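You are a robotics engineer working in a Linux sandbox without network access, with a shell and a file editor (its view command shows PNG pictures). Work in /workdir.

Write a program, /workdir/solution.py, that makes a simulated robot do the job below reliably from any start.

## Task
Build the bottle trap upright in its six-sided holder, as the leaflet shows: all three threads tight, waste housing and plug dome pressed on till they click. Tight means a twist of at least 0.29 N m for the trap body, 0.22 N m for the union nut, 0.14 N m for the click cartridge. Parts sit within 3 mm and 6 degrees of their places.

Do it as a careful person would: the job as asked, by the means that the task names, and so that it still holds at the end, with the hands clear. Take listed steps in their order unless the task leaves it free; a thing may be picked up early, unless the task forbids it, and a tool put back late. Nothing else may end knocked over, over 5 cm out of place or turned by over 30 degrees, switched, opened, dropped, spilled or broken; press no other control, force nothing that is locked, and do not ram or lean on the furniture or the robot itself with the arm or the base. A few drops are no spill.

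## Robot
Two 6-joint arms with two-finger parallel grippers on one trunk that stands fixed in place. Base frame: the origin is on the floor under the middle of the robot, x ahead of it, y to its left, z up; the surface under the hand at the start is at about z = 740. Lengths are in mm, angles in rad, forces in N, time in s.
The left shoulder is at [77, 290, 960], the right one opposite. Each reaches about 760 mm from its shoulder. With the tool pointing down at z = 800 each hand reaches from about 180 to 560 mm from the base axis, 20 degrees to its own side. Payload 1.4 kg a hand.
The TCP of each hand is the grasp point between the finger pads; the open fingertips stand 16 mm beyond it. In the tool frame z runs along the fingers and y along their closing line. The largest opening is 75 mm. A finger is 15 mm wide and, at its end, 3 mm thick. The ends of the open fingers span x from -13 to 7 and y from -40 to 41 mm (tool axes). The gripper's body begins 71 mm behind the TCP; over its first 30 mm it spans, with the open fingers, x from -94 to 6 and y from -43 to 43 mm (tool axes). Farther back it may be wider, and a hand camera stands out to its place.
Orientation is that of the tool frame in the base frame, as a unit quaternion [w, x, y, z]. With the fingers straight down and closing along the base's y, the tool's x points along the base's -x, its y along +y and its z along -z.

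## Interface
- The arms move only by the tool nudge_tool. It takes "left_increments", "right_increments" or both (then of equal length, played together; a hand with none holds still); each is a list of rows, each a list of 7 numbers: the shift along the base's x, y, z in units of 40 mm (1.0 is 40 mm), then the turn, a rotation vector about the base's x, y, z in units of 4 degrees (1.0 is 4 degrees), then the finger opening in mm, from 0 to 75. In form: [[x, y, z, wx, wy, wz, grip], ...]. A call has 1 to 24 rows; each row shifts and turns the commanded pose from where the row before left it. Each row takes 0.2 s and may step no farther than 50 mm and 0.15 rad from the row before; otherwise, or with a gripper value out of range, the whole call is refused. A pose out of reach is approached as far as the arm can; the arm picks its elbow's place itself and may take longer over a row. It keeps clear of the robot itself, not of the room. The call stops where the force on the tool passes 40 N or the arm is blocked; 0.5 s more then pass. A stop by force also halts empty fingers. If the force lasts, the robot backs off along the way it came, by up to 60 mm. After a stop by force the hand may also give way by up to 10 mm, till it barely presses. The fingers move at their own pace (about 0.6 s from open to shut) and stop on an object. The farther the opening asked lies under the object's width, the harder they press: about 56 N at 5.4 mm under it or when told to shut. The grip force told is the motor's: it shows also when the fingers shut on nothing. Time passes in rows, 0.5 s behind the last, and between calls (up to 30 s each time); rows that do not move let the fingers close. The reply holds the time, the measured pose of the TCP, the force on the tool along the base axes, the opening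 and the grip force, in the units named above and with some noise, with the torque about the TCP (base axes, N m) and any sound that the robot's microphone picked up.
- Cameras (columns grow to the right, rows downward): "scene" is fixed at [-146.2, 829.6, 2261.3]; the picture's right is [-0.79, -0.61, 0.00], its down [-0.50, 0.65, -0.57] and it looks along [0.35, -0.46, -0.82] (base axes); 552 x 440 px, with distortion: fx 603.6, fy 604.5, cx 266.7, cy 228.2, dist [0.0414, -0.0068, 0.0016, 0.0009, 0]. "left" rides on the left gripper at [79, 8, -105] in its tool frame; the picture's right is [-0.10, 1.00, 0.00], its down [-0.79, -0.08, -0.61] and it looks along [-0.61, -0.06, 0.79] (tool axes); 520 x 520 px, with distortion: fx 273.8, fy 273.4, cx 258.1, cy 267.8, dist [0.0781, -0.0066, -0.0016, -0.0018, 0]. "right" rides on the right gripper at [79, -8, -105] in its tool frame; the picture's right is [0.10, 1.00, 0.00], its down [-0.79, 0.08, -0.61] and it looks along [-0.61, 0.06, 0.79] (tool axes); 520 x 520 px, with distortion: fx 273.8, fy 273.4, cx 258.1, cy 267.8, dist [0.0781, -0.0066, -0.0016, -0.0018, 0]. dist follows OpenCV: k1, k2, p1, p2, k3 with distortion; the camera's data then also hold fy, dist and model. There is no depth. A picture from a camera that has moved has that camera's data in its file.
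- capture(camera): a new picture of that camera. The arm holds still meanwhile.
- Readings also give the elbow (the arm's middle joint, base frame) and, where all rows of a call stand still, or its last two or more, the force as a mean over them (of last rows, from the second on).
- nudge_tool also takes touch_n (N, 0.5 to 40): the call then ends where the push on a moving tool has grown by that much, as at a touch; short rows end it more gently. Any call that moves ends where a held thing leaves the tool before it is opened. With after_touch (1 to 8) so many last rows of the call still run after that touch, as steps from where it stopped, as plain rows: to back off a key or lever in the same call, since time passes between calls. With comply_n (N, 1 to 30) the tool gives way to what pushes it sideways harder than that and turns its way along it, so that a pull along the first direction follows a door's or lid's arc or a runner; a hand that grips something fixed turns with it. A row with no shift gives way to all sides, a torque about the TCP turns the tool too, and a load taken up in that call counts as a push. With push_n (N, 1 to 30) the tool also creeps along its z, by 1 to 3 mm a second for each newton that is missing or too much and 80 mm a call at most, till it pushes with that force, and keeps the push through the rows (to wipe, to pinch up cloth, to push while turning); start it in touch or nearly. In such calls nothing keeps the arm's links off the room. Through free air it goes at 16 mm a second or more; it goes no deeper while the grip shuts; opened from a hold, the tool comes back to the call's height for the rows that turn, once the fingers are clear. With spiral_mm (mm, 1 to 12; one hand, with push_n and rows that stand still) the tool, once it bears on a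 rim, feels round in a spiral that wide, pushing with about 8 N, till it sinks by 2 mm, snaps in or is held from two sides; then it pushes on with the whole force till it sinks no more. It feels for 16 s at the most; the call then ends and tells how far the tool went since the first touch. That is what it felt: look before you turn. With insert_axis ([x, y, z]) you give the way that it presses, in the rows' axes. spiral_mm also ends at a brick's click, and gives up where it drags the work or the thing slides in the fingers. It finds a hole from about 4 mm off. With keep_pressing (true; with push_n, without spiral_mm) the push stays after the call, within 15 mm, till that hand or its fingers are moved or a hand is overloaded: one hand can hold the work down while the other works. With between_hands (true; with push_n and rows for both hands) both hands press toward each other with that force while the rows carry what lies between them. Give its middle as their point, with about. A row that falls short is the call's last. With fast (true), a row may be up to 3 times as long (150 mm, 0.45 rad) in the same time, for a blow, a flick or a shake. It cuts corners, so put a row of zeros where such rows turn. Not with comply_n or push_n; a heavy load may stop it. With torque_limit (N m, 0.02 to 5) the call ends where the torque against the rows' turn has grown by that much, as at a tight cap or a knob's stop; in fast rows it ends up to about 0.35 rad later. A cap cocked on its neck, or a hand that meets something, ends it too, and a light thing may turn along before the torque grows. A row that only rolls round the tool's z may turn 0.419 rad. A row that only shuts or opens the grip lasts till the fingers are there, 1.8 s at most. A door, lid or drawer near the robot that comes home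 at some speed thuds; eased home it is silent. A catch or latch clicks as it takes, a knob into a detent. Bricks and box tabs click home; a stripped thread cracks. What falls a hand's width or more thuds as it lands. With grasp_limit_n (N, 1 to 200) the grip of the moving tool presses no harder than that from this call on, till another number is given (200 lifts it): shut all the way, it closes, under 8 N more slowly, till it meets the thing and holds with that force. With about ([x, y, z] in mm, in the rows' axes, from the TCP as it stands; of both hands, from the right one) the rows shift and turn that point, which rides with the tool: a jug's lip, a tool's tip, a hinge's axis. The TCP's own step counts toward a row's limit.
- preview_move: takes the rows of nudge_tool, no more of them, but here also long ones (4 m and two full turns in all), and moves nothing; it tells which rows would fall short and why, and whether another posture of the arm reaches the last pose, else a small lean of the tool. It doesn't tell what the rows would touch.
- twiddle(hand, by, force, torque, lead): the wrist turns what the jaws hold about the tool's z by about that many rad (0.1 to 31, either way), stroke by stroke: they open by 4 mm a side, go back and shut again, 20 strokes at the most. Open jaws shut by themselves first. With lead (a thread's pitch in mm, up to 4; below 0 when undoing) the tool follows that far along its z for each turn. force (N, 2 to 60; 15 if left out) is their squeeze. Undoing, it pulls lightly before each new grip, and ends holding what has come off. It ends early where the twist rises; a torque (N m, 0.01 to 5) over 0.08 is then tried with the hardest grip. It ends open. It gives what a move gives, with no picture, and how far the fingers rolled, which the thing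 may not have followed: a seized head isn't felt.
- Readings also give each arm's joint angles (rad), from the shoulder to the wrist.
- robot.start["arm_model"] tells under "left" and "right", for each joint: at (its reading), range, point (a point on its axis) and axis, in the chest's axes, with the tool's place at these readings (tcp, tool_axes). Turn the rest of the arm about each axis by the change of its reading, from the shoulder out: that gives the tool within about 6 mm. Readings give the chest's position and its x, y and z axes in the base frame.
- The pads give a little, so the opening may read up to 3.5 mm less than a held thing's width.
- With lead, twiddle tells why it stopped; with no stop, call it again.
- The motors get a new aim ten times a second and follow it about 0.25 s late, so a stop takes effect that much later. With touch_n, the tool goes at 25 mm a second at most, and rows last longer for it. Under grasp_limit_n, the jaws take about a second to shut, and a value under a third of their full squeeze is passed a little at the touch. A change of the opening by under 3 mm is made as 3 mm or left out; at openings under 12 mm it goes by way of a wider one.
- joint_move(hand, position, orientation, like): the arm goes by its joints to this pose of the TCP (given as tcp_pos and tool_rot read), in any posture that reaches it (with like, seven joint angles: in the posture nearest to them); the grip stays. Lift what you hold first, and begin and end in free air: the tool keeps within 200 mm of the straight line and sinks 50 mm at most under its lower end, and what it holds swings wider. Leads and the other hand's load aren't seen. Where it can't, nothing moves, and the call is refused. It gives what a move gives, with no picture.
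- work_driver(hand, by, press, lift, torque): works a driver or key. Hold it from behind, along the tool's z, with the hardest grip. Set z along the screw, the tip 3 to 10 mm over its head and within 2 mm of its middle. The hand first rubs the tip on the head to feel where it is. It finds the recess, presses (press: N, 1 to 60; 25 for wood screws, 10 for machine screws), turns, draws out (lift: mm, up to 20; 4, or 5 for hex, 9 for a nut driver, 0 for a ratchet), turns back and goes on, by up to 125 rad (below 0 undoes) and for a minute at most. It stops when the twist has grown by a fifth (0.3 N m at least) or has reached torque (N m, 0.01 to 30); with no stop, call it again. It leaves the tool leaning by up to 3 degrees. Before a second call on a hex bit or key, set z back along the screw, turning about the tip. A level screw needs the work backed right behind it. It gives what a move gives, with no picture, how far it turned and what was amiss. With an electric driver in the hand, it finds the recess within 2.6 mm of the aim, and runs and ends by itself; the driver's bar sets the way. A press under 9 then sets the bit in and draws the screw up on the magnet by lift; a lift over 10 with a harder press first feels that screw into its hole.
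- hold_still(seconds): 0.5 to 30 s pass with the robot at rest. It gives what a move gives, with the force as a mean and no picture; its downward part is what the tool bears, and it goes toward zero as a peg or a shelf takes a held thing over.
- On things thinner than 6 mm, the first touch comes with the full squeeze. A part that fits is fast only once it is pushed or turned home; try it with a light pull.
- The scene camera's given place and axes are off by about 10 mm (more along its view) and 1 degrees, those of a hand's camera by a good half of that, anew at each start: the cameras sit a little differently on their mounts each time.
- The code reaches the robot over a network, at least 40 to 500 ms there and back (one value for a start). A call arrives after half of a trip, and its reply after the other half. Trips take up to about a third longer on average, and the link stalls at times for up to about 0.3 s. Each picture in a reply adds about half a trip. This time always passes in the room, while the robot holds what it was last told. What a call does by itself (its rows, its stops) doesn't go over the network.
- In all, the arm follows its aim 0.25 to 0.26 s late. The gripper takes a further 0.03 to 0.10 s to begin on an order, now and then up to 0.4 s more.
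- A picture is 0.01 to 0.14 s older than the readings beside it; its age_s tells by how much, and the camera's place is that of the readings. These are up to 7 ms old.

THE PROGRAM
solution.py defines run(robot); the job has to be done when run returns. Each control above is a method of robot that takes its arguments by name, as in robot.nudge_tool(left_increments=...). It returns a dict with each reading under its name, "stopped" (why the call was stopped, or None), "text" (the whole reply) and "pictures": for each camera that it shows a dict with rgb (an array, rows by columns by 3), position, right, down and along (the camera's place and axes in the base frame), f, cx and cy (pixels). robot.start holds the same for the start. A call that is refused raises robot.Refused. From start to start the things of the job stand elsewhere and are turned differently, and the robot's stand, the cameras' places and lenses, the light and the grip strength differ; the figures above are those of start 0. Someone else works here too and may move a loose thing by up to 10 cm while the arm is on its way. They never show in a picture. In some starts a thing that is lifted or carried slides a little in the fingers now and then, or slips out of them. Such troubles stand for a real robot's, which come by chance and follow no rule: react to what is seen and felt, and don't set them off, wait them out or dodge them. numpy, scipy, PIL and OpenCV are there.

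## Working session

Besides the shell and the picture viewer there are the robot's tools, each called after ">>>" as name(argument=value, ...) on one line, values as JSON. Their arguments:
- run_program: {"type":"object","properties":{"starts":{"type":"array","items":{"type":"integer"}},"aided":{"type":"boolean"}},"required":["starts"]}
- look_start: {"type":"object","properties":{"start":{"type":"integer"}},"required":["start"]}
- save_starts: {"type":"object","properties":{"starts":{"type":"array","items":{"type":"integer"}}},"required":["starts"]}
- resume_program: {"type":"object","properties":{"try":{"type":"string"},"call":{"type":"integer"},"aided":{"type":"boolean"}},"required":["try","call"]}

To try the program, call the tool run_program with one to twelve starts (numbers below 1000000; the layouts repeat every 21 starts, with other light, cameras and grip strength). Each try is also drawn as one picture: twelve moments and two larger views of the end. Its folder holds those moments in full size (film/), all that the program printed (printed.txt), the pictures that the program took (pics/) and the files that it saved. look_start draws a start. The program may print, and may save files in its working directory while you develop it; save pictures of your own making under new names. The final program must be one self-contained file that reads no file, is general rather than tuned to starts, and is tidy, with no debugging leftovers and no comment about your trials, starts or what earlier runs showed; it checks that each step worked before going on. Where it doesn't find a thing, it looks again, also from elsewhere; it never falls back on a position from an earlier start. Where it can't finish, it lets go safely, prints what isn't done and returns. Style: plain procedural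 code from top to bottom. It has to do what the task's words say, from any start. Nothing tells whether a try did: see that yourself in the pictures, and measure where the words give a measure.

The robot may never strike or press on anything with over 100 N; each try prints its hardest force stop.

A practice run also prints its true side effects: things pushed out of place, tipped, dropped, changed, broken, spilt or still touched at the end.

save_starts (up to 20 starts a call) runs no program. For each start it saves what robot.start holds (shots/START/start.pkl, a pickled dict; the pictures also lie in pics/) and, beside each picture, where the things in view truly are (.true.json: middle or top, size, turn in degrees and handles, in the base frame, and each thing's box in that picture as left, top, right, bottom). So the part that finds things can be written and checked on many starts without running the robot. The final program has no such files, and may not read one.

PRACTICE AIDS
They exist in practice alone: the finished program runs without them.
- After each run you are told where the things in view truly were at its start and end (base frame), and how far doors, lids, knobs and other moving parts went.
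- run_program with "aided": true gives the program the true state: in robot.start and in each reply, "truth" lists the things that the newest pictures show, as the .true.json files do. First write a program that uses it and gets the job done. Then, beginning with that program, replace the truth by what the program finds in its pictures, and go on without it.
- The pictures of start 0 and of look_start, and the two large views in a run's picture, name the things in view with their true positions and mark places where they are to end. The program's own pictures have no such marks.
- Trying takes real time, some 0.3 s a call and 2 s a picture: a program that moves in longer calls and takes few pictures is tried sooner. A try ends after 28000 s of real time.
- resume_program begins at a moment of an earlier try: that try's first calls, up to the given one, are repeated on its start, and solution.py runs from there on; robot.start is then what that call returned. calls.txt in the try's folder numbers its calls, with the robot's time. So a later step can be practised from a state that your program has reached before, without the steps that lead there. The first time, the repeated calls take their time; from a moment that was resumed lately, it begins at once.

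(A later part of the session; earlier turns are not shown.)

```bash
cd /workdir/dev; wc -l src/*.py
```

```text
    92 src/10_math.py
   115 src/20_arm.py
   214 src/30_move.py
   238 src/40_see.py
    49 src/45_shapes.py
    77 src/46_parts.py
   131 src/50_fixed.py
    56 src/55_world.py
   138 src/60_cal.py
    34 src/65_survey.py
   199 src/66_find.py
   208 src/70_grasp.py
   194 src/75_handle.py
    41 src/80_press.py
   120 src/85_screw.py
   345 src/90_steps.py
  2251 total
```

```bash
cd /workdir/dev; cat src/70_grasp.py
```

```text
# ---------------------------------------------------------------- choosing grasps

PAD = np.array([-2.0, 0.0, 8.0])  # the point of the finger pads that is put on a part's axis


def grasp(name, zone, heading, tilt, roll=0.0):
    """The tool's pose in a part's frame. Rolled by a quarter turn, it takes a flange by its faces."""
    R, (_, height, aside) = tool(heading, tilt), PARTS[name].grips[zone]
    pad = PAD + [0, 0, (2, 2, 5)[zone] * (name == "cartridge")]
    tips = (FINGER[2:5] * [1, 0, 1] - pad) @ R[2]
    if abs(roll) > 1:
        point = height * UP - aside * level(heading)
    elif R[2, 2] > 0.05 and name not in LYING:
        point = (min(height + 14, PARTS[name].height - 1.5) - tips.max()) * UP
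    else:
        point = (height - tips.min()) * UP + aside * R[:, 1]
    return point - R @ rz(roll) @ pad, R @ rz(roll)


def opening_for(name, zone):
    leaning = by_wall(name) and name in S.places and not standing(S.places[name])
    return min(PARTS[name].grips[zone][0] + (10 if leaning else 18), 75)


def by_wall(name):
    return PARTS[name].grips[0][2] != 0


def standing(pose):
    return pose[1][2, 2] > 0.8


def upside_down(pose):
    return pose[1][2, 2] < -0.8


def centre_of(name, pose):
    return place(pose, PARTS[name].height / 2 * UP)


def headroom(name, pose):
    """How much higher than from the rack's rails a flat ring is taken at this pose, so that the fingertips stay off the ground."""
    tips = PARTS[name].grips[0][1]
    return (PARTS[name].height / 4 - tips) * UP * (tips < 0 and standing(pose) and ground_under(pose[0]) < TABLE + 10)


def grounded(name, pose):
    """The pose at which a resting part is taken, raised if it seems to reach into the table."""
    part = PARTS[name]
    least = part.height / 2 if abs(pose[1][2, 2]) > 0.9 else min(part.lying, part.radius * norm(pose[1][:2, 2]))
    return pose[0] + max(TABLE + least - centre_of(name, pose)[2], 0) * UP + headroom(name, pose), pose[1]


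def backed(pose, distance=50.0):
    """The pose from which the hand comes in to this one."""
    return pose[0] - distance * unit(pose[1][:, 2] - 0.4 * UP), pose[1]


def grasps(name, pose):
    """Ways to hold a part that rests at this pose: (zone, heading, tilt, roll) in its own frame."""
    zones = [zone for zone, grip in enumerate(PARTS[name].grips) if not grip[2]]
    if standing(pose) or upside_down(pose) or by_wall(name):
        zones, flip = (zones, 180) if upside_down(pose) else (range(1 + by_wall(name)), 0)
        leans = [(zone, tilt - flip, 0) for zone in zones for tilt in (-24, -12, 0, 12, 22, 30, 37, 43, 48, 52, 56, 61)]
        leans += [(2, 68, roll) for roll in (-90, 90) if name == "strainer" and standing(pose)]
        return [(zone, heading, tilt * DEG, roll * DEG) for heading in np.arange(0, 360, 15) * DEG for zone, tilt, roll in leans]
    below = bearing(-pose[1][2])
    return [(zone, below + slope * DEG + (tilt < 0) * np.pi, tilt * DEG, roll * DEG) for zone in zones
            for slope in (0, -12, 12, -24, 24) for tilt in (*range(42, 143, 6), *range(-138, -37, 6))
            for roll in ((0, -16, 16) if name == "cartridge" else (0,))]


def merit(hand, pose, balls, nearest, brush=0.0, elbow=0.6):
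    """How comfortably a hand gets to a pose and away again, if it may seem to brush things by so much; zero where it can't."""
    ease = min(slack(hand, pose, elbow), 0.4)
    if ease < 0.03 or slack(hand, backed(pose), elbow) < 0.03:
        return 0.0
    room = min(nearest(arm_balls(hand, at, balls)) for at in (pose, backed(pose, 20), backed(pose)))
    return np.interp(room, [-brush, 0, 0.8, 4], [0, 0.3 * (brush > 0), 0.6, 1]) * (ease / 0.4) ** 0.5 * (1 - 0.8 * abs(pose[1][2, 1]))


def pick_options(name, turn_of=None):
    """The grasps that can be made on a resting part, the best first: (merit, hand, way)."""
    pose, options = grounded(name, S.places[name]), []
    nearest, itself = surroundings(obstacles([name], turn_of)), surroundings(part_blocks(name, (np.zeros(3), np.eye(3))), False)
    for hand in SIDE:
        for zone, (width, _, aside) in enumerate(PARTS[name].grips):
            balls, shut = hand_balls(hand, opening_for(name, zone)), hand_balls(hand, width + 3)
            for way in (way for way in grasps(name, pose) if way[0] == zone):
                at = compose(pose, grasp(name, *way))
                worth = merit(hand, at, balls, nearest, 2.5)
                if worth and (aside or itself(np.c_[place(grasp(name, *way[:3]), shut[:, :3]), shut[:, 3]]) > 0):
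                    straight = 0.7 + 0.3 * np.cos(bearing(at[1][:, 1]) - bearing(at[0] - shoulder(hand)) - np.pi / 2)
                    tries = sum(norm(at[0] - old[0]) < 30 and np.trace(at[1].T @ old[1]) > 2.85 for old in S.tried)
                    options.append((worth * straight * 0.6 ** tries * (0.5 if way[3] or zone > 1 else 1), hand, way))
    return sorted(options, reverse=True)


def rise(name):
    """How far above its seat a part is clear of those before it."""
    return max([HOLDER_TOP] + [PARTS[other].seat + PARTS[other].height for other in parts_before(name)]) - PARTS[name].seat


def seat_chooser(name):
    """A function that tells, for a grasp, how well the part can be brought to its seat and by which turn: (merit, yaw)."""
    nearest, known = surroundings(obstacles([name, "holder"] if name == "cup" else [name], name)), {}

    def best_turn(hand, way):
        zone, heading, tilt, roll = way
        width, _, aside = PARTS[name].grips[zone]
        if zone and not aside or roll or not 0 <= tilt < (45 if name in CLICKS else 92) * DEG:
            return 0.0, 0.0
        hold, balls = grasp(name, *way), hand_balls(hand, width + 10, 7)
        outward = bearing(S.fixed["holder"][0] - shoulder(hand)) - bearing(S.fixed["holder"][1][:, 0]) - heading
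        best = 0.0, 0.0
        for yaw in {"cup": np.arange(6) * 60 * DEG, "body": [OUTLET]}.get(name, outward + np.array([0, -20, 20, -45, 45, -70, 70]) * DEG):
            worth = merit(hand, compose(seat_pose(name, yaw, PARTS[name].let_go + 3), hold), balls, nearest, elbow=BENT_ELBOW)
            if worth and slack(hand, compose(seat_pose(name, yaw, rise(name) + 25), hold)) > 0.05:
                lean = 1 - 0.5 * abs(tilt - (12 if aside else 30) * DEG)
                best = max(best, (worth * lean * (0.55 + 0.45 * np.cos(yaw - outward)), yaw))
        return best

    def choose(hand, way):
        key = hand, way[0], *way[2:], {"cup": round(wrap(way[1], 60 * DEG), 2), "body": way[1]}.get(name)
        if key not in known:
            known[key] = way[1], *best_turn(hand, way)
        heading, worth, yaw = known[key]
        return worth, yaw + heading - way[1]
    return choose


def plan_direct(name, options):
    """The best of some grasps for taking a part straight to its seat: (merit, hand, way, yaw). The cup has to stand to show its turn."""
    if name == "cup" and not standing(S.places[name]):
        return (0,)
    choose = seat_chooser(name)
    return max(((worth * at_seat, hand, way, yaw) for worth, hand, way in options for at_seat, yaw in [choose(hand, way)]), default=(0,))


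def stands_up(name, way):
    """Whether a resting part that is taken in this way is put down upright."""
    rising = S.places[name][1][2, 2]
    if name in ("cup", "body"):
        return rising > -0.8 and abs(way[2]) < 75 * DEG
    return by_wall(name) or rising > (0.25 if PARTS[name].height < 30 else 0.8)


def laid_down(name, way, spot, yaw):
    """A resting part's pose when it is put on the bare table, upright or else on its side."""
    pose, part = S.places[name], PARTS[name]
    R = swing(np.sin(way[2]) * level(way[1]), -UP) if upside_down(pose) else pose[1]
    if stands_up(name, way):
        return np.array([*spot, TABLE]), rz(yaw) @ swing(R[:, 2], UP) @ R
    slope, height = (0, part.radius) if name == "strainer" else (part.slope, part.lying)
    R = rz(yaw) @ swing(R[:, 2], level(bearing(R[:, 2])) - np.tan(slope) * UP) @ R
    return np.array([*spot, TABLE + height]) - part.height / 2 * R[:, 2], R


def plan_move(name, options):
    """The best way to put a part where it can be taken better: (merit, hand, way, new pose)."""
    pose, now, then = S.places[name], obstacles([name]), obstacles([name], name)
    near_now, near_then, clear, choose = surroundings(now), surroundings(then), surroundings(now + then, False), seat_chooser(name)
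    size = np.hypot(PARTS[name].radius, PARTS[name].height / 2 * (not standing(pose)))
    spots = [(x, y) for x in range(240, 580, 40) for y in range(-480, 481, 40) if clear(np.array([[x, y, TABLE + 15, size]])) > 25]
    flat = laid_down(name, options[0][2], spots[0], 0)
    halfway = name == "body" and not standing(flat)  # it will have to be stood up next
    finals = [(float(abs(way[2]) < 55 * DEG) if halfway else choose(hand, way)[0], hand, way) for hand in SIDE for way in grasps(name, flat)
              if not upside_down(pose) and abs((flat[1] @ grasp(name, *way)[1])[2, 1]) < 0.1]
    finals = [final for final in finals if final[0] > 0.5 * max(finals)[0]] or options
    random, balls, best = np.random.default_rng(0), {}, (0,)

    def worth_at(staged, option, nearest):
        worth, hand, way = option
        if (hand, way[0]) not in balls:
            balls[hand, way[0]] = hand_balls(hand, opening_for(name, way[0]))
        return worth * merit(hand, compose(grounded(name, staged), grasp(name, *way)), balls[hand, way[0]], nearest, 4)

    for _ in range(2500):
        first = options[int(random.random() ** 2 * len(options))]
        staged = laid_down(name, first[2], spots[random.integers(len(spots))], random.uniform(-np.pi, np.pi))
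        ease = worth_at(staged, first, near_now)
        if ease * (max(finals)[0] + 0.02) > best[0]:
            later = max(worth_at(staged, finals[k], near_then) for k in random.integers(len(finals), size=6))
            roomy = min(clear(np.array([[*centre_of(name, staged), size]])), 70) / 70
            near = np.exp(-((norm((centre_of(name, staged) - shoulder(first[1]))[:2]) - 370) / 200) ** 2)
            best = max(best, (ease * (later + 0.02 * near) * roomy, *first[1:], staged), key=lambda plan: plan[0])
    return best


def best_move(name, options):
    """A move as plan_move gives it: one that stands the part up, if that can be done well."""
    best = (0,)
    for upright in True, False:
        ways = [option for option in options if stands_up(name, option[2]) == upright]
        if ways and best[0] < 0.15:
            best = max(best, plan_move(name, ways), key=lambda plan: plan[0])
    return best


def in_the_way(name):
    """Whether a part should be moved before its turn: it has rolled against something, or the trap would bar it."""
    pose = S.places[name]
    if name == "cartridge" and surroundings(obstacles([name, "rack", "leaflet"]), False)(part_balls(name, pose)) < 4:
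        return bool(pick_options(name))
    if norm((centre_of(name, pose) - S.fixed["holder"][0])[:2]) > 160:
        return False
    now, then = (max(pick_options(name, turn_of), default=(0,))[0] for turn_of in (None, name))
    return then < 0.4 and now > 1.5 * then
```

```bash
cd /workdir/dev; cat src/90_steps.py
```

```text
# ---------------------------------------------------------------- the steps of the job

def loose_parts():
    return [name for name in PARTS if name not in S.built and name not in [held.name for held in S.hold.values()]]


def survey():
    """Learns the arms' errors and where everything is."""
    for hand in SIDE:
        park(hand)
    if not any(find_workplace([look("scene")]) > 0.4 for _ in range(3)):
        raise Trouble("the holder isn't to be seen")
    views = []
    for hand in SIDE:
        views += calibrate(hand)
        park(hand)
    views += look_round()
    for view in views:
        locate_view(view)
    find_leaflet(views)
    missing = find_parts(views, list(PARTS))
    if missing:
        views += look_round(views)
        missing = find_parts(views, missing)
        find_parts(views, missing, fallen=True)
    S.unseen, S.lost_at = False, S.fixed["holder"][0]


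def rise_clear(hand):
    """Draws a hand back and up from the table."""
    for _ in range(4):
        pose = backed(aim(hand), 40)
        if aim(hand)[0][2] < TABLE + 130 and slack(hand, pose, JOINT_LOW[2]) > 0.02:
            go_straight(hand, pose)


def find_closely(name, views, least):
    """Finds a fallen part in some pictures, and adds nearer ones of where it seems to be till it stays there; tells whether it does."""
    spots = []
    while len(spots) < 4 and not find_parts(views, [name], True, least if spots else 0.33):
        spot = centre_of(name, S.places[name])
        if any(norm(spot - earlier) < 30 for earlier in spots):
            return True
        del S.places[name]
        spots.append(spot)
        for _ in range(2):
            views.append(view_of(spot, 240, views))
    return False


def find_again(name, foot):
    """Looks for a part that isn't where it was: close by, then farther round, then on all the table."""
    S.places.pop(name, None)
    S.last_foot.setdefault(name, foot)
    for hand in SIDE:
        rise_clear(hand)
    S.unseen, S.lost_at, views = True, np.array([*foot[:2], TABLE]), []
    for spots in ([S.lost_at] * 2, [S.lost_at + 110 * level(a) for a in np.arange(4) * np.pi / 2]):
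        for spot in spots:
            views.append(view_of(spot, 300, views))
        if find_closely(name, views, 0.45):
            break
    else:
        views += look_round(views)
        if not find_closely(name, views, 0.35) and name in find_parts(views, loose_parts(), True):
            raise Trouble(f"the {name} isn't to be found")
    S.unseen, pose = False, S.places[name]
    if name == "tube" and (S.last_foot[name] - centre_of(name, pose))[:2] @ pose[1][:2, 2] > 0 and not standing(pose):
        S.places[name] = compose(pose, (PARTS[name].height * UP, rx(np.pi)))  # its ends look alike, but it topples away from its foot


def lift(hand):
    """Lifts the held part off the table, or clear of the tower."""
    foot = place(here(hand), S.hold[hand].pose[0])
    top = max(pose[0][2] + top_of(name) for name, pose in tower())
    shift_by(hand, (15 + max(top - foot[2], 0) * (norm((foot - S.fixed["holder"][0])[:2]) < 20)) * UP, 8)


def take(name, hand, way):
    """Picks a resting part up; tells whether that worked, and else notes where the part now is."""
    hold, (width, _, aside) = grasp(name, *way), PARTS[name].grips[way[0]]
    park(OTHER[hand])
    S.grip[hand], S.watcher = opening_for(name, way[0]), None
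    S.tried.append(compose(grounded(name, S.places[name]), hold))
    travel(hand, backed(S.tried[-1]))
    for within in (14, 4, 4, 4):
        before = S.places[name]
        fit = see_resting(look(hand), name, before, within)
        if fit.support < (0.3 if within > 4 else 0.15):
            find_again(name, before[0])
            return False
        S.places[name], goal = fit.pose, compose((fit.pose[0] + headroom(name, fit.pose), fit.pose[1]), hold)
        if within > 4:
            balls, nearest = hand_balls(hand, S.grip[hand]), surroundings(obstacles([name]))
            if not merit(hand, compose(grounded(name, fit.pose), hold), balls, nearest, 4.5, 0.5):
                return False
            go_straight(hand, backed(goal, 30))
            go_straight(hand, goal, 10)
        settle(hand, goal)
        if norm(here(hand)[0] - goal[0]) > 6:
            go_straight(hand, backed(here(hand)))
            return False
        if within == 4 and norm(fit.pose[0] - before[0]) < 2:
            break
    seen = compose(invert(here(hand)), fit.pose)[0]
    set_grip(hand, 0, grasp_limit_n=12 if aside else PARTS[name].squeeze)
    if not max(width - 5, 1.2) < S.gap[hand] < width + 4:
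        let_loose(hand, opening_for(name, way[0]))
        return False
    at, R = invert(hold if aside else grasp(name, *way[:3]))
    S.hold[hand] = SimpleNamespace(name=name, way=way, width=min(width, S.gap[hand]), rest=S.places.pop(name), pose=(np.array([seen[0], at[1], seen[2]]), R))
    S.last_foot.pop(name, None)
    lift(hand)
    go_straight(hand, backed(aim(hand), 40))
    view = look(hand)
    fit = see_held(view, name)
    if fit.support > 0.33 and not way[3]:
        S.hold[hand].pose = compose(invert(view.tool), fit.pose)
    return True


def let_go(hand, pose, strained=True):
    """Opens the fingers on a part that will rest at a pose, and draws them back."""
    held = S.hold.pop(hand)
    S.places[held.name] = pose
    let_loose(hand, 14 if by_wall(held.name) else opening_for(held.name, held.way[0]), strained)


def put_down(hand, pose):
    """Sets the held part down on the table."""
    name = S.hold[hand].name
    at, R = compose(pose, invert(S.hold[hand].pose))
    park(OTHER[hand])
    travel(hand, (at + 40 * UP, R))
    start = at + 10 * UP, R
    go_straight(hand, start, 8)
    settle(hand, start)
    lower(hand, start, UP, 14, 8)
    let_go(hand, pose)
    fit = see_resting(look(hand), name, pose, 20)
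    if fit.support > 0.33:
        S.places[name] = fit.pose


def shift_part(name):
    """Puts a part where there is room to take it well; tells whether that worked."""
    options = pick_options(name)
    plan = best_move(name, options)
    if not plan[0]:
        S.lost_at = S.places.pop(name)[0]
        raise Trouble(f"the {name} is out of reach")
    _, hand, way, pose = plan
    if not take(name, hand, way):
        return False
    put_down(hand, pose)
    if PARTS[name].height < 30 and not standing(pose):  # on its edge, a flat part may tip over
        find_again(name, pose[0])
    return True


def fetch(name):
    """Takes a part in such a way that it can be put in its place; gives the hand and the part's turn there."""
    shifts = 0
    for _ in range(8):
        worth, *plan = plan_direct(name, pick_options(name))
        if worth <= (0.3, 0.1, 0.0)[min(shifts, 2)]:
            shifts += shift_part(name)
        elif take(name, *plan[:2]):
            return plan[0], plan[2]
    raise Trouble(f"the {name} can't be picked up")


def put_in(name, hand, yaw):
    """Brings the held part over the one that it goes on and lowers it till it rests there; a ring stays just above, to be dropped."""
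    part = PARTS[name]
    top = top_of(part.mate) + (PARTS[part.mate].seat if part.mate in PARTS else 0)
    above, depth = max(rise(name), top - part.seat) + 20, top - part.seat - part.let_go
    at, R = compose(seat_pose(name, yaw, above), invert(S.hold[hand].pose))
    travel(hand, (at + 14 * UP, R))
    go_straight(hand, (at, R), 5)
    down = at - (above - part.let_go) * UP, R
    watch(OTHER[hand], place(S.fixed["holder"], top * UP), [(at, R), down, backed(down)])
    if depth < 0:
        line_up(name, hand, yaw, -depth, 0.8, 6)
        return
    for trial in range(7):
        (at, R), axis = line_up(name, hand, yaw, 4, 0.8, 5)
        start = at + 2 * axis + (0.4 + 0.2 * trial) * (trial > 1) * level(2.4 * trial), R
        steer(hand, start, 3)
        settle(hand, start)
        at, R = aim(hand)
        if lower(hand, start, axis, depth + 2, 2 + part.free) > depth - 1:
            return
        go_straight(hand, (at + 8 * axis, R), 5)
    raise Trouble(f"the {name} doesn't go on the {part.mate}")


def see_seated(name, hand):
    """Measures a part in the tower: the fit, with how far it is off its place and how it leans. A ring may be wedged or hang on the rim."""
    part, pose = PARTS[name], S.places[name]
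    guesses, anchor = [pose], part.height / 2
    views, _ = look_at_tower(hand, [(name, pose)])
    if by_wall(name):
        views, hang = [stencil(view, PATCHES[name][0]) for view in views], rise(name)
        guesses += [(pose[0] + hang / 2 * UP + aside * low, turn(np.cross(UP, low) * steep * hang / part.radius) @ pose[1])
                    for low in map(level, np.arange(12) * np.pi / 6) for aside, steep in ((1, 0.4), (5, 0.85))]
    fit = see_in_tower(views, name, guesses, anchor, [], upright_spread(name, *((1.5, 3) if by_wall(name) else (3, 2))))
    fit.miss, fit.lean = fit.point - place(seat_pose(name), anchor * UP), fit.pose[1][:, 2] * [1, 1, 0]
    fit.centred = fit.support > 0.26 and norm(fit.miss[:2]) < (2.8 if by_wall(name) else 5)
    return fit


def press_ring(name, hand, low):
    """Presses a ring down with the open fingers, one on its high side and one on its low side, toward which it is shifted by low."""
    part, choices = PARTS[name], []
    opening, seated = 2 * part.grips[0][2] - 2.4, seat_pose(name)[0] + part.height * UP + low
    nearest, balls = surroundings(obstacles([name, part.mate])), hand_balls(hand, opening)
    for aside in np.arange(0, 360, 10) * DEG:
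        for tilt in (12, 22, 30, 43, 56):
            R = tool(bearing(low) + aside, tilt * DEG)
            pose = seated - R @ (FINGER[3] * [1, 0, 1]), R
            choices.append((merit(hand, pose, balls, nearest, elbow=BENT_ELBOW) * (0.1 + np.sin(aside) ** 2) * np.cos(tilt * DEG), pose))
    worth, (at, R) = max(choices, key=lambda choice: choice[0])
    if worth:
        S.grip[hand], depth = opening, rise(name) + 3
        start = at + depth * UP + close_in(hand, (at + depth * UP, R), [(name, S.places[name])]), R
        lower(hand, start, UP, depth, 4)
        steer(hand, start)
        go_straight(hand, backed(aim(hand)), 10)


def flatten_ring(name, hand):
    """Presses a ring down that is wedged on its way."""
    for aside in (0.8, 1.5, 2.2):
        fit = see_seated(name, hand)
        if not fit.centred or fit.miss[2] < 2.7:
            break
        press_ring(name, hand, aside * unit(fit.lean))


def check_seat(name, hand, above=0.0):
    """Tells whether a part sits at most so far over its place, looking again from elsewhere if it doesn't seem to; gives the best fit too."""
    fits, play = [], 3 if by_wall(name) else 1
    for trial in range(4):
        if trial:
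            hand = S.watcher or hand
            watch(OTHER[hand], centre_of(name, S.places[name]), [aim(hand)])
        fits.append(see_seated(name, hand))
        fit = fits[-1]
        if fit.centred and fit.miss[2] < above + 2.7 * play and norm(fit.lean) < 6 * DEG * play:
            return True, fit
    return False, max(fits, key=lambda fit: fit.support)


def make_way():
    """Moves the later parts that can't stay where they are."""
    for name in loose_parts()[1:]:
        for _ in range(4):
            if not in_the_way(name) or shift_part(name):
                break


def build_in(name):
    """Puts a part in its place, and presses it home if it is to click."""
    for lost in loose_parts():
        if lost not in S.places:
            find_again(lost, S.lost_at)
    make_way()
    hand, yaw = fetch(name)
    put_in(name, hand, yaw)
    if name in CLICKS and not any(press(hand, most) for most in (28, 34)):
        raise Trouble(f"the {name} doesn't click")
    above = PARTS[name].let_go * (name in THREADS)
    let_go(hand, seat_pose(name, yaw, above), not by_wall(name))
    S.built.append(name)
    if by_wall(name):
        flatten_ring(name, hand)
    sits, fit = check_seat(name, hand, above + 2.5 * (name == "strainer"))  # the cartridge will draw the strainer down
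    if not sits:
        S.built.remove(name)
        S.places[name], S.lost_at = fit.pose, S.fixed["holder"][0]
        if fit.support < 0.35:
            del S.places[name]
        raise Trouble(f"the {name} doesn't sit in its place")


def tighten(name):
    """Screws a part tight with the nearer hand."""
    near = min(SIDE, key=lambda hand: norm(S.fixed["holder"][0] - shoulder(hand)))
    S.watcher = None
    park(OTHER[near])
    if name == "cartridge":
        park(near)
        brace(OTHER[near])
    screw(name, near)
    free_hands()
    S.places[name] = seat_pose(name)[0], S.places[name][1]
    if not check_seat(name, near)[0]:
        raise Trouble(f"the {name} isn't screwed home")


def free_hands():
    """Puts back what the hands carry, and lets go of what they grip."""
    for hand in SIDE:
        if hand in S.hold:
            S.command[hand] = S.read[hand]
            lift(hand)
            put_down(hand, S.hold[hand].rest)
        elif not S.grip[hand]:
            let_loose(hand, 70)


def persist(tries, step, *name):
    """Does a step; where it goes wrong, frees the hands and begins it again."""
    for left in range(tries)[::-1]:
        try:
            free_hands()
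            return step(*name)
        except (Trouble, S.robot.Refused) as trouble:
            S.command = dict(S.read)
            if not left:
                raise
            print(f"{trouble}: trying again")


def run(robot):
    begin(robot)
    to_do = list(PARTS)
    try:
        persist(3, survey)
        for name in PARTS:
            persist(6, build_in, name)
            if name in THREADS:
                persist(4, tighten, name)
            to_do.remove(name)
    except (Trouble, robot.Refused) as trouble:
        print(f"Stopped, as {trouble}. Not done: {', '.join(to_do)}")
    try:
        free_hands()
        for hand in SIDE:
            park(hand)
    except (Trouble, robot.Refused) as trouble:
        print(f"The hands aren't put away, as {trouble}")
    if not to_do:
        print("The trap is built.")
```

```bash
cd /workdir/dev; cat src/85_screw.py src/80_press.py src/46_parts.py
```

```text
# ---------------------------------------------------------------- screwing

# For each thread: its pitch, the twist that is asked, and the one that is aimed at, as the readings are rough.
THREADS = {"body": (3.0, 0.29, 0.47), "nut": (3.0, 0.22, 0.43), "cartridge": (1.25, 0.14, 0.28)}


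def true_up(hand, pose, others=()):
    """Brings the open hand just to a pose at the tower, by what its camera shows; gives how far off the arm is there."""
    shift = -register(look(hand), others)
    settle(hand, (pose[0] + shift, pose[1]))
    return shift


def close_in(hand, pose, others=()):
    """Takes the open hand to a pose at the tower, guided by its camera; gives how far off the arm is there."""
    travel(hand, backed(pose, 40))
    go_straight(hand, (pose[0] - register(look(hand), others), pose[1]), 8)
    return true_up(hand, pose, others)


def brace(hand):
    """Holds the housing by its neck, from the side, so that it can't turn along."""
    foot, choices = S.places["housing"][0], []
    for aside in np.arange(0, 51, 5) * DEG:
        R = tool(bearing(foot - shoulder(hand)) - SIDE[hand] * aside, 90 * DEG)
        pose = foot - 2 * UP - 11 * R[:, 2], R
        choices.append((min(slack(hand, pose), slack(hand, backed(pose, 40)), 0.12) + 0.01 * aside, pose))
    S.grip[hand] = 70.0
    close_in(hand, max(choices, key=lambda choice: choice[0])[1])
    set_grip(hand, 0, grasp_limit_n=200)
    if abs(S.gap[hand] - 41) > 4:
        raise Trouble("the housing isn't held by its neck")


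def let_loose(hand, opening, strained=True):
    """Takes the strain off the arm, opens the fingers and draws them back."""
    if strained:
        go_straight(hand, here(hand))
    set_grip(hand, opening)
    go_straight(hand, backed(aim(hand)), 10)


def stroke_pose(name, foot, heading, tilt):
    return compose((foot + UP, np.eye(3)), grasp(name, 0, heading, tilt))


def plan_strokes(name, foot, hand, opening):
    """The lean and the first and last heading for long strokes round a part."""
    nearest, plans = surroundings(obstacles([name])), []
    balls = hand_balls(hand, opening)
    its_balls = arm_balls(OTHER[hand], here(OTHER[hand]), hand_balls(OTHER[hand], 70))
    for tilt in (0, 12, 22, 30, 37, 45, 52, 60, 68, 76):
        run = 0
        for heading in bearing(foot - shoulder(hand)) + np.arange(-110, 111, 5) * DEG:
            pose = stroke_pose(name, foot, heading, tilt * DEG)
            own = arm_balls(hand, pose, balls)
            fine = min(slack(hand, pose), slack(hand, backed(pose, 40)) + 0.04) > 0.1 and nearest(own) > -0.5 and apart(own, its_balls) > 6
            run = run + 1 if fine else 0
            plans.append((min(run, 25) + 0.05 * run - 0.15 * abs(tilt - 22), tilt * DEG, heading, run - 1))
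    _, tilt, first, steps = max(plans)
    if steps < 5:
        raise Trouble(f"no room to turn the {name}")
    spare = max(steps - 24, 0) * 2.5 * DEG
    return tilt, first - spare, first - steps * 5 * DEG + spare


def screw(name, hand):
    """Turns a part down its thread, stroke by stroke, till the twist shows that it is tight; gives how far it turned."""
    pitch, asked, wanted = THREADS[name]
    (foot, axes), width = S.places[name], PARTS[name].grips[0][0]
    length = 2 * np.pi * (foot - seat_pose(name)[0])[2] / pitch
    S.grip[hand] = opening = 40.0 if name == "cartridge" else 72.0
    tilt, first, last = plan_strokes(name, foot, hand, opening)
    middle = (first + last) / 2
    offsets = {middle: close_in(hand, stroke_pose(name, foot, middle, tilt)) + aim(hand)[0] - here(hand)[0]}
    turned_by, idle, twists, best, careful = 0.0, [], [0, 0], 0.0, 0

    def heading():
        return first + wrap(bearing(-aim(hand)[1][:, 0]) - first)

    def foot_after(angle):
        return foot - min(turned_by + max(angle, 0), length) * pitch / (2 * np.pi) * UP

    def turn_to(goal, step, lift=0.0, **options):
        start, known = heading(), sorted(offsets)
        angles = np.linspace(start, goal, int(abs(goal - start) / (step * DEG)) + 2)[1:]
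        shifts = np.transpose([np.interp(angles, known, [offsets[angle][k] for angle in known]) for k in range(3)])
        shifts[:-2] += lift * UP
        reply = follow(hand, [stroke_pose(name, foot_after(start - angle) + shift, angle, tilt) for angle, shift in zip(angles, shifts)], **options)
        return reply, start - heading()

    while best < wanted and turned_by < length + 1.2 * 2 * np.pi and first - last > 15 * DEG:
        if S.grip[hand] or heading() < last + 0.5 * DEG:
            set_grip(hand, opening)
            if "out of reach" in turn_to(first, 6.5, 2.5)[0]["text"]:
                first = min(heading(), first) - 4 * DEG
                continue
            if first not in offsets:
                offsets[first] = true_up(hand, stroke_pose(name, foot_after(0), first, tilt)) + aim(hand)[0] - here(hand)[0]
            set_grip(hand, 0, grasp_limit_n=200)
            if abs(S.gap[hand] - width + 1) > 4:
                first, S.grip[hand] = first - 15 * DEG, opening
                continue
        if careful:
            reply, angle = turn_to(heading() - 1.5 * DEG, 2)
            twists.append(reply[hand + "_torque"][2] - np.median(idle or [0.07]))
            best, careful = max(best, np.mean(twists[-3:])), 4 if twists[-1] > 0.5 * asked else careful - 1
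        else:
            near_end = turned_by + first - last > length - np.pi / 2
            reply, angle = turn_to(last, 2.5 if near_end else 5, torque_limit=0.5 * wanted)
            careful = 4 if reply["stopped"] or reply[hand + "_torque"][2] > np.median(idle or [0.07]) + asked else 0
            idle += [reply[hand + "_torque"][2]] * (not careful and not near_end)
        turned_by += angle
        S.places[name] = foot_after(0), rz(-turned_by) @ axes
        if "out of reach" in reply["text"]:
            last = heading() + 4 * DEG
    let_loose(hand, opening)
    if best < asked + 0.04:
        raise Trouble(f"the {name} doesn't get tight")
    return turned_by
# ---------------------------------------------------------------- pressing

STIFFNESS = np.array([370, 370, 370, 16, 16, 16.0])  # of the joints, in N m per rad


def jacobian(hand, q):
    """How the finger pads shift and turn with each joint."""
    before = forward(hand, q)
    after = [forward(hand, q + nudge) for nudge in 1e-4 * np.eye(6)]
    return np.array([np.r_[place(pose, PAD) - place(before, PAD), turn_vector(pose[1] @ before[1].T)] for pose in after]).T / 1e-4


def press(hand, most):
    """Pushes the held part straight down, harder and harder till it clicks, and eases off; tells whether it clicked.

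    The soft joints are wound up for each force, so that the tool neither slides nor tips.
    """
    goal, rest = here(hand), inverse(hand, S.read[hand], loose=True)
    J, weight, errors = jacobian(hand, rest), weight_torques(hand, rest), S.errors[hand]
    per_newton, trim, clicked, resting = J[2] / 1000, np.zeros(6), False, S.read[hand][0][2]

    def wind_up(force):
        torques = force * per_newton
        return forward(hand, rest + trim - torques / STIFFNESS + joint_errors(weight, errors) - joint_errors(weight + torques, errors))

    for force in np.arange(3.0, 2 * most, 2.0):
        reply = send(hand, [wind_up(force)])
        felt = reply[hand + "_contact_force"][2]
        pose = real_pose(hand, inverse(hand, S.read[hand], loose=True), errors, weight + felt * per_newton)
        miss = np.r_[(place(goal, PAD) - place(pose, PAD)) * [1, 1, 0], turn_vector(goal[1] @ pose[1].T)]
        trim += 0.5 * np.linalg.solve(J, miss)
        clicked = "snap" in reply["text"] or "click" in reply["text"]
        if clicked or reply["stopped"] or felt > most:
            break
    for share in np.arange(0.85, -0.1, -0.15):
        if S.read[hand][0][2] > resting + 1 or reply["stopped"]:
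            S.command[hand] = S.read[hand]
            break
        trim *= 0.7
        reply = send(hand, [wind_up(max(share, 0) * force)])
    return clicked
# ---------------------------------------------------------------- the parts, in the leaflet's order

def part(profile, grips, squeeze, mate, seat, let_go=0.0, lying=None, slope=0.0, free=0.0):
    """Describes a part.

    grips: (width, height that the fingertips go down to, distance from the axis); squeeze: the grip in N; mate: what it goes on;
    seat: its foot's height in the trap; let_go: how far above that it is let go; lying: its middle's height when it lies on its side;
    free: how far it goes down past its mate's top before the fit gets close.
    """
    radius = max(corner[0] for corner in profile)
    return SimpleNamespace(pieces=[turned(profile)], grips=[(*grip, 0)[:3] for grip in grips], squeeze=squeeze, mate=mate, seat=seat,
                           let_go=let_go, lying=lying or radius, slope=slope, free=free, height=max(corner[1] for corner in profile), radius=radius)


PARTS = {
    "cup": part([(0, 0, 0), (22, 0, 0), (22, 14, 0), (28, 19, 0), (28, 44, 1), (24.45, 44, 0), (24.45, 57.3, 0), (23.5, 58, 0),
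                 (21.25, 58, 1), (21.25, 15, 0), (0, 15, 0)], [(56, 24)], 30, "holder", 8),
    "seal": part([(25.35, 1, 0), (26.1, 0, 0), (29, 0, 0), (30, 1, 0), (30, 3, 0), (29, 4, 0), (26.1, 4, 0), (25.35, 3, 0)],
                 [(4.6, -1.5, 27.7), (4.6, -1.5, -27.7)], 12, "cup", 52, 17),
    "body": part([(26.1, 0, 1), (29.7, 0, 1), (29.7, 14, 0), (28.1, 14, 0), (28.1, 53, 1), (25, 56, 1), (20.5, 56, 0), (20.5, 70, 0),
                  (19.5, 72, 0), (17.65, 72, 1), (17.65, 20, 0), (26.1, 20, 0)], [(41, 58), (60, 9)], 40, "cup", 56, 6, 28.3, 0.04),
    "tube": part([(14, 0, 0), (15.4, 0, 0), (16, 0.8, 0), (16, 99.2, 0), (15.4, 100, 0), (14, 100, 1)], [(32, 74), (32, 15), (32, 42)], 30, "body", 84),
    "washer": part([(16.7, 0, 1), (18.9, 0, 1), (20.5, 8, 1), (16.4, 8, 1)], [(41, -2)], 22, "tube", 128, 3),
    "nut": part([(21.5, 0, 1), (25.8, 0, 1), (25.8, 21, 0), (24, 24, 1), (16.7, 24, 1), (16.7, 21, 0), (21.5, 21, 0)], [(52, 5)], 30, "tube", 116, 6, free=18),
    "housing": part([(16.5, 0, 1), (21.1, 0, 1), (21.1, 19.3, 0), (24.1, 22, 0), (24.1, 40, 0), (29, 40, 0), (29, 44, 1), (21.5, 44, 0),
                     (21.5, 47.6, 0), (20.3, 49, 0), (18.65, 49, 1), (18.65, 20, 0), (0, 20, 0), (0, 19, 0), (16.5, 19, 0)], [(58, 33), (42, 2)], 200, "tube", 168, 1, 25.4, -0.19),
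    "gasket": part([(22, 0, 0), (29, 0, 1), (29, 7, 0), (28, 8, 0), (22.8, 8, 0), (22, 7.2, 0)], [(7, 2.5, 25.5), (7, 2.5, -25.5)], 12, "housing", 212, 7.5),
    "strainer": part([(4.5, 0, 0), (16.3, 0, 0), (17.85, 1.5, 0), (17.85, 18, 0), (30, 18, 0), (29.25, 20.2, 1), (18, 22, 1),
                      (15.6, 18, 1), (15.6, 2, 0), (4.5, 2, 0)], [(60, 11), (36, 1), (5, 20, 26)], 25, "housing", 201, 12, 20, -0.58),
    "cartridge": part([(0, 0, 0), (3, 0, 0), (3.75, 1, 0), (3.75, 18, 0), (10.9, 18, 1), (10.9, 50, 1), (4.1, 50, 0), (4.1, 57.3, 0),
                       (3.3, 58, 0), (0, 58, 0)], [(22, 40), (22, 30), (22, 36)], 30, "strainer", 186, 5, free=18),
    "dome": part([(0, 0, 0), (12.3, 0, 1), (12.3, 9, 1), (29, 9, 1), (28.2, 16.4, 1), (21, 19.2, 0), (11, 21.3, 0), (0, 22, 0)],
                 [(58, 5)], 200, "cartridge", 236, 1),
}
PARTS["body"].pieces.append(turned([(13.15, 20, 0), (15.8, 20, 0), (15.8, 47, 1), (13.15, 47, 1)], (np.array([0, 0, 35.0]), ry(np.pi / 2))))
CLICKS = "housing", "dome"
RINGS = "seal", "washer", "gasket"
LYING = "body", "cartridge"  # these are laid out on their sides
OUTLET = -84 * DEG  # the body's turn on the holder as it is put on; two turns and a little more bring its outlet to the right
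CUP_FOOT = 45.0, 14.0  # across flats, height


def foot_edges(eye):
    """The edges of the cup's six-sided foot that face the eye."""
    corners = hexagon(CUP_FOOT[0])
    points, tangents = prism_edges(corners, 0, CUP_FOOT[1], eye, 3, rim_only=True)
    heights = np.arange(1.0, CUP_FOOT[1], 1.5)
    upright = np.array([[*corner, z] for corner in corners for z in heights])
    low = points[:, 2] < 1
    return np.vstack([points[low], upright]), np.vstack([tangents[low], np.tile(UP, (len(upright), 1))])


def part_outline(name, others=(), pose=(np.zeros(3), np.eye(3)), anchor=0.0, spacing=3.0):
    """The outline of a part or the holder at a pose, less what it and other parts (name, pose) hide.

    It is given about the point at the height anchor on the part's axis.
    """
    pieces = PARTS[name].pieces if name in PARTS else []
    covers = [piece for other, at in others for piece in shifted(PARTS[other].pieces, compose(invert(pose), at))]

    def solid(points):
        found = inside([*pieces, *covers], points)
        if name == "cup":
            found |= (across_flats(points) < CUP_FOOT[0] - 0.6) & (np.abs(points[..., 2] - CUP_FOOT[1] / 2) < CUP_FOOT[1] / 2 - 0.2)
            if "holder" in S.fixed and norm((pose[0] - S.fixed["holder"][0])[:2]) < 20:
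                found |= holder_solid(place(compose(invert(S.fixed["holder"]), pose), points))
        return found

    def outline(eye):
        eye = eye + anchor * UP
        curves = [turned_edges(piece, eye, spacing) for piece in pieces] or [holder_outline(eye)]
        if name == "cup":
            above = curves[0][0][:, 2] > CUP_FOOT[1] + 0.5
            curves = [(curves[0][0][above], curves[0][1][above]), foot_edges(eye)]
        points, tangents = unhidden(curves, eye, solid, 100)
        return points - anchor * UP, tangents
    return outline
```

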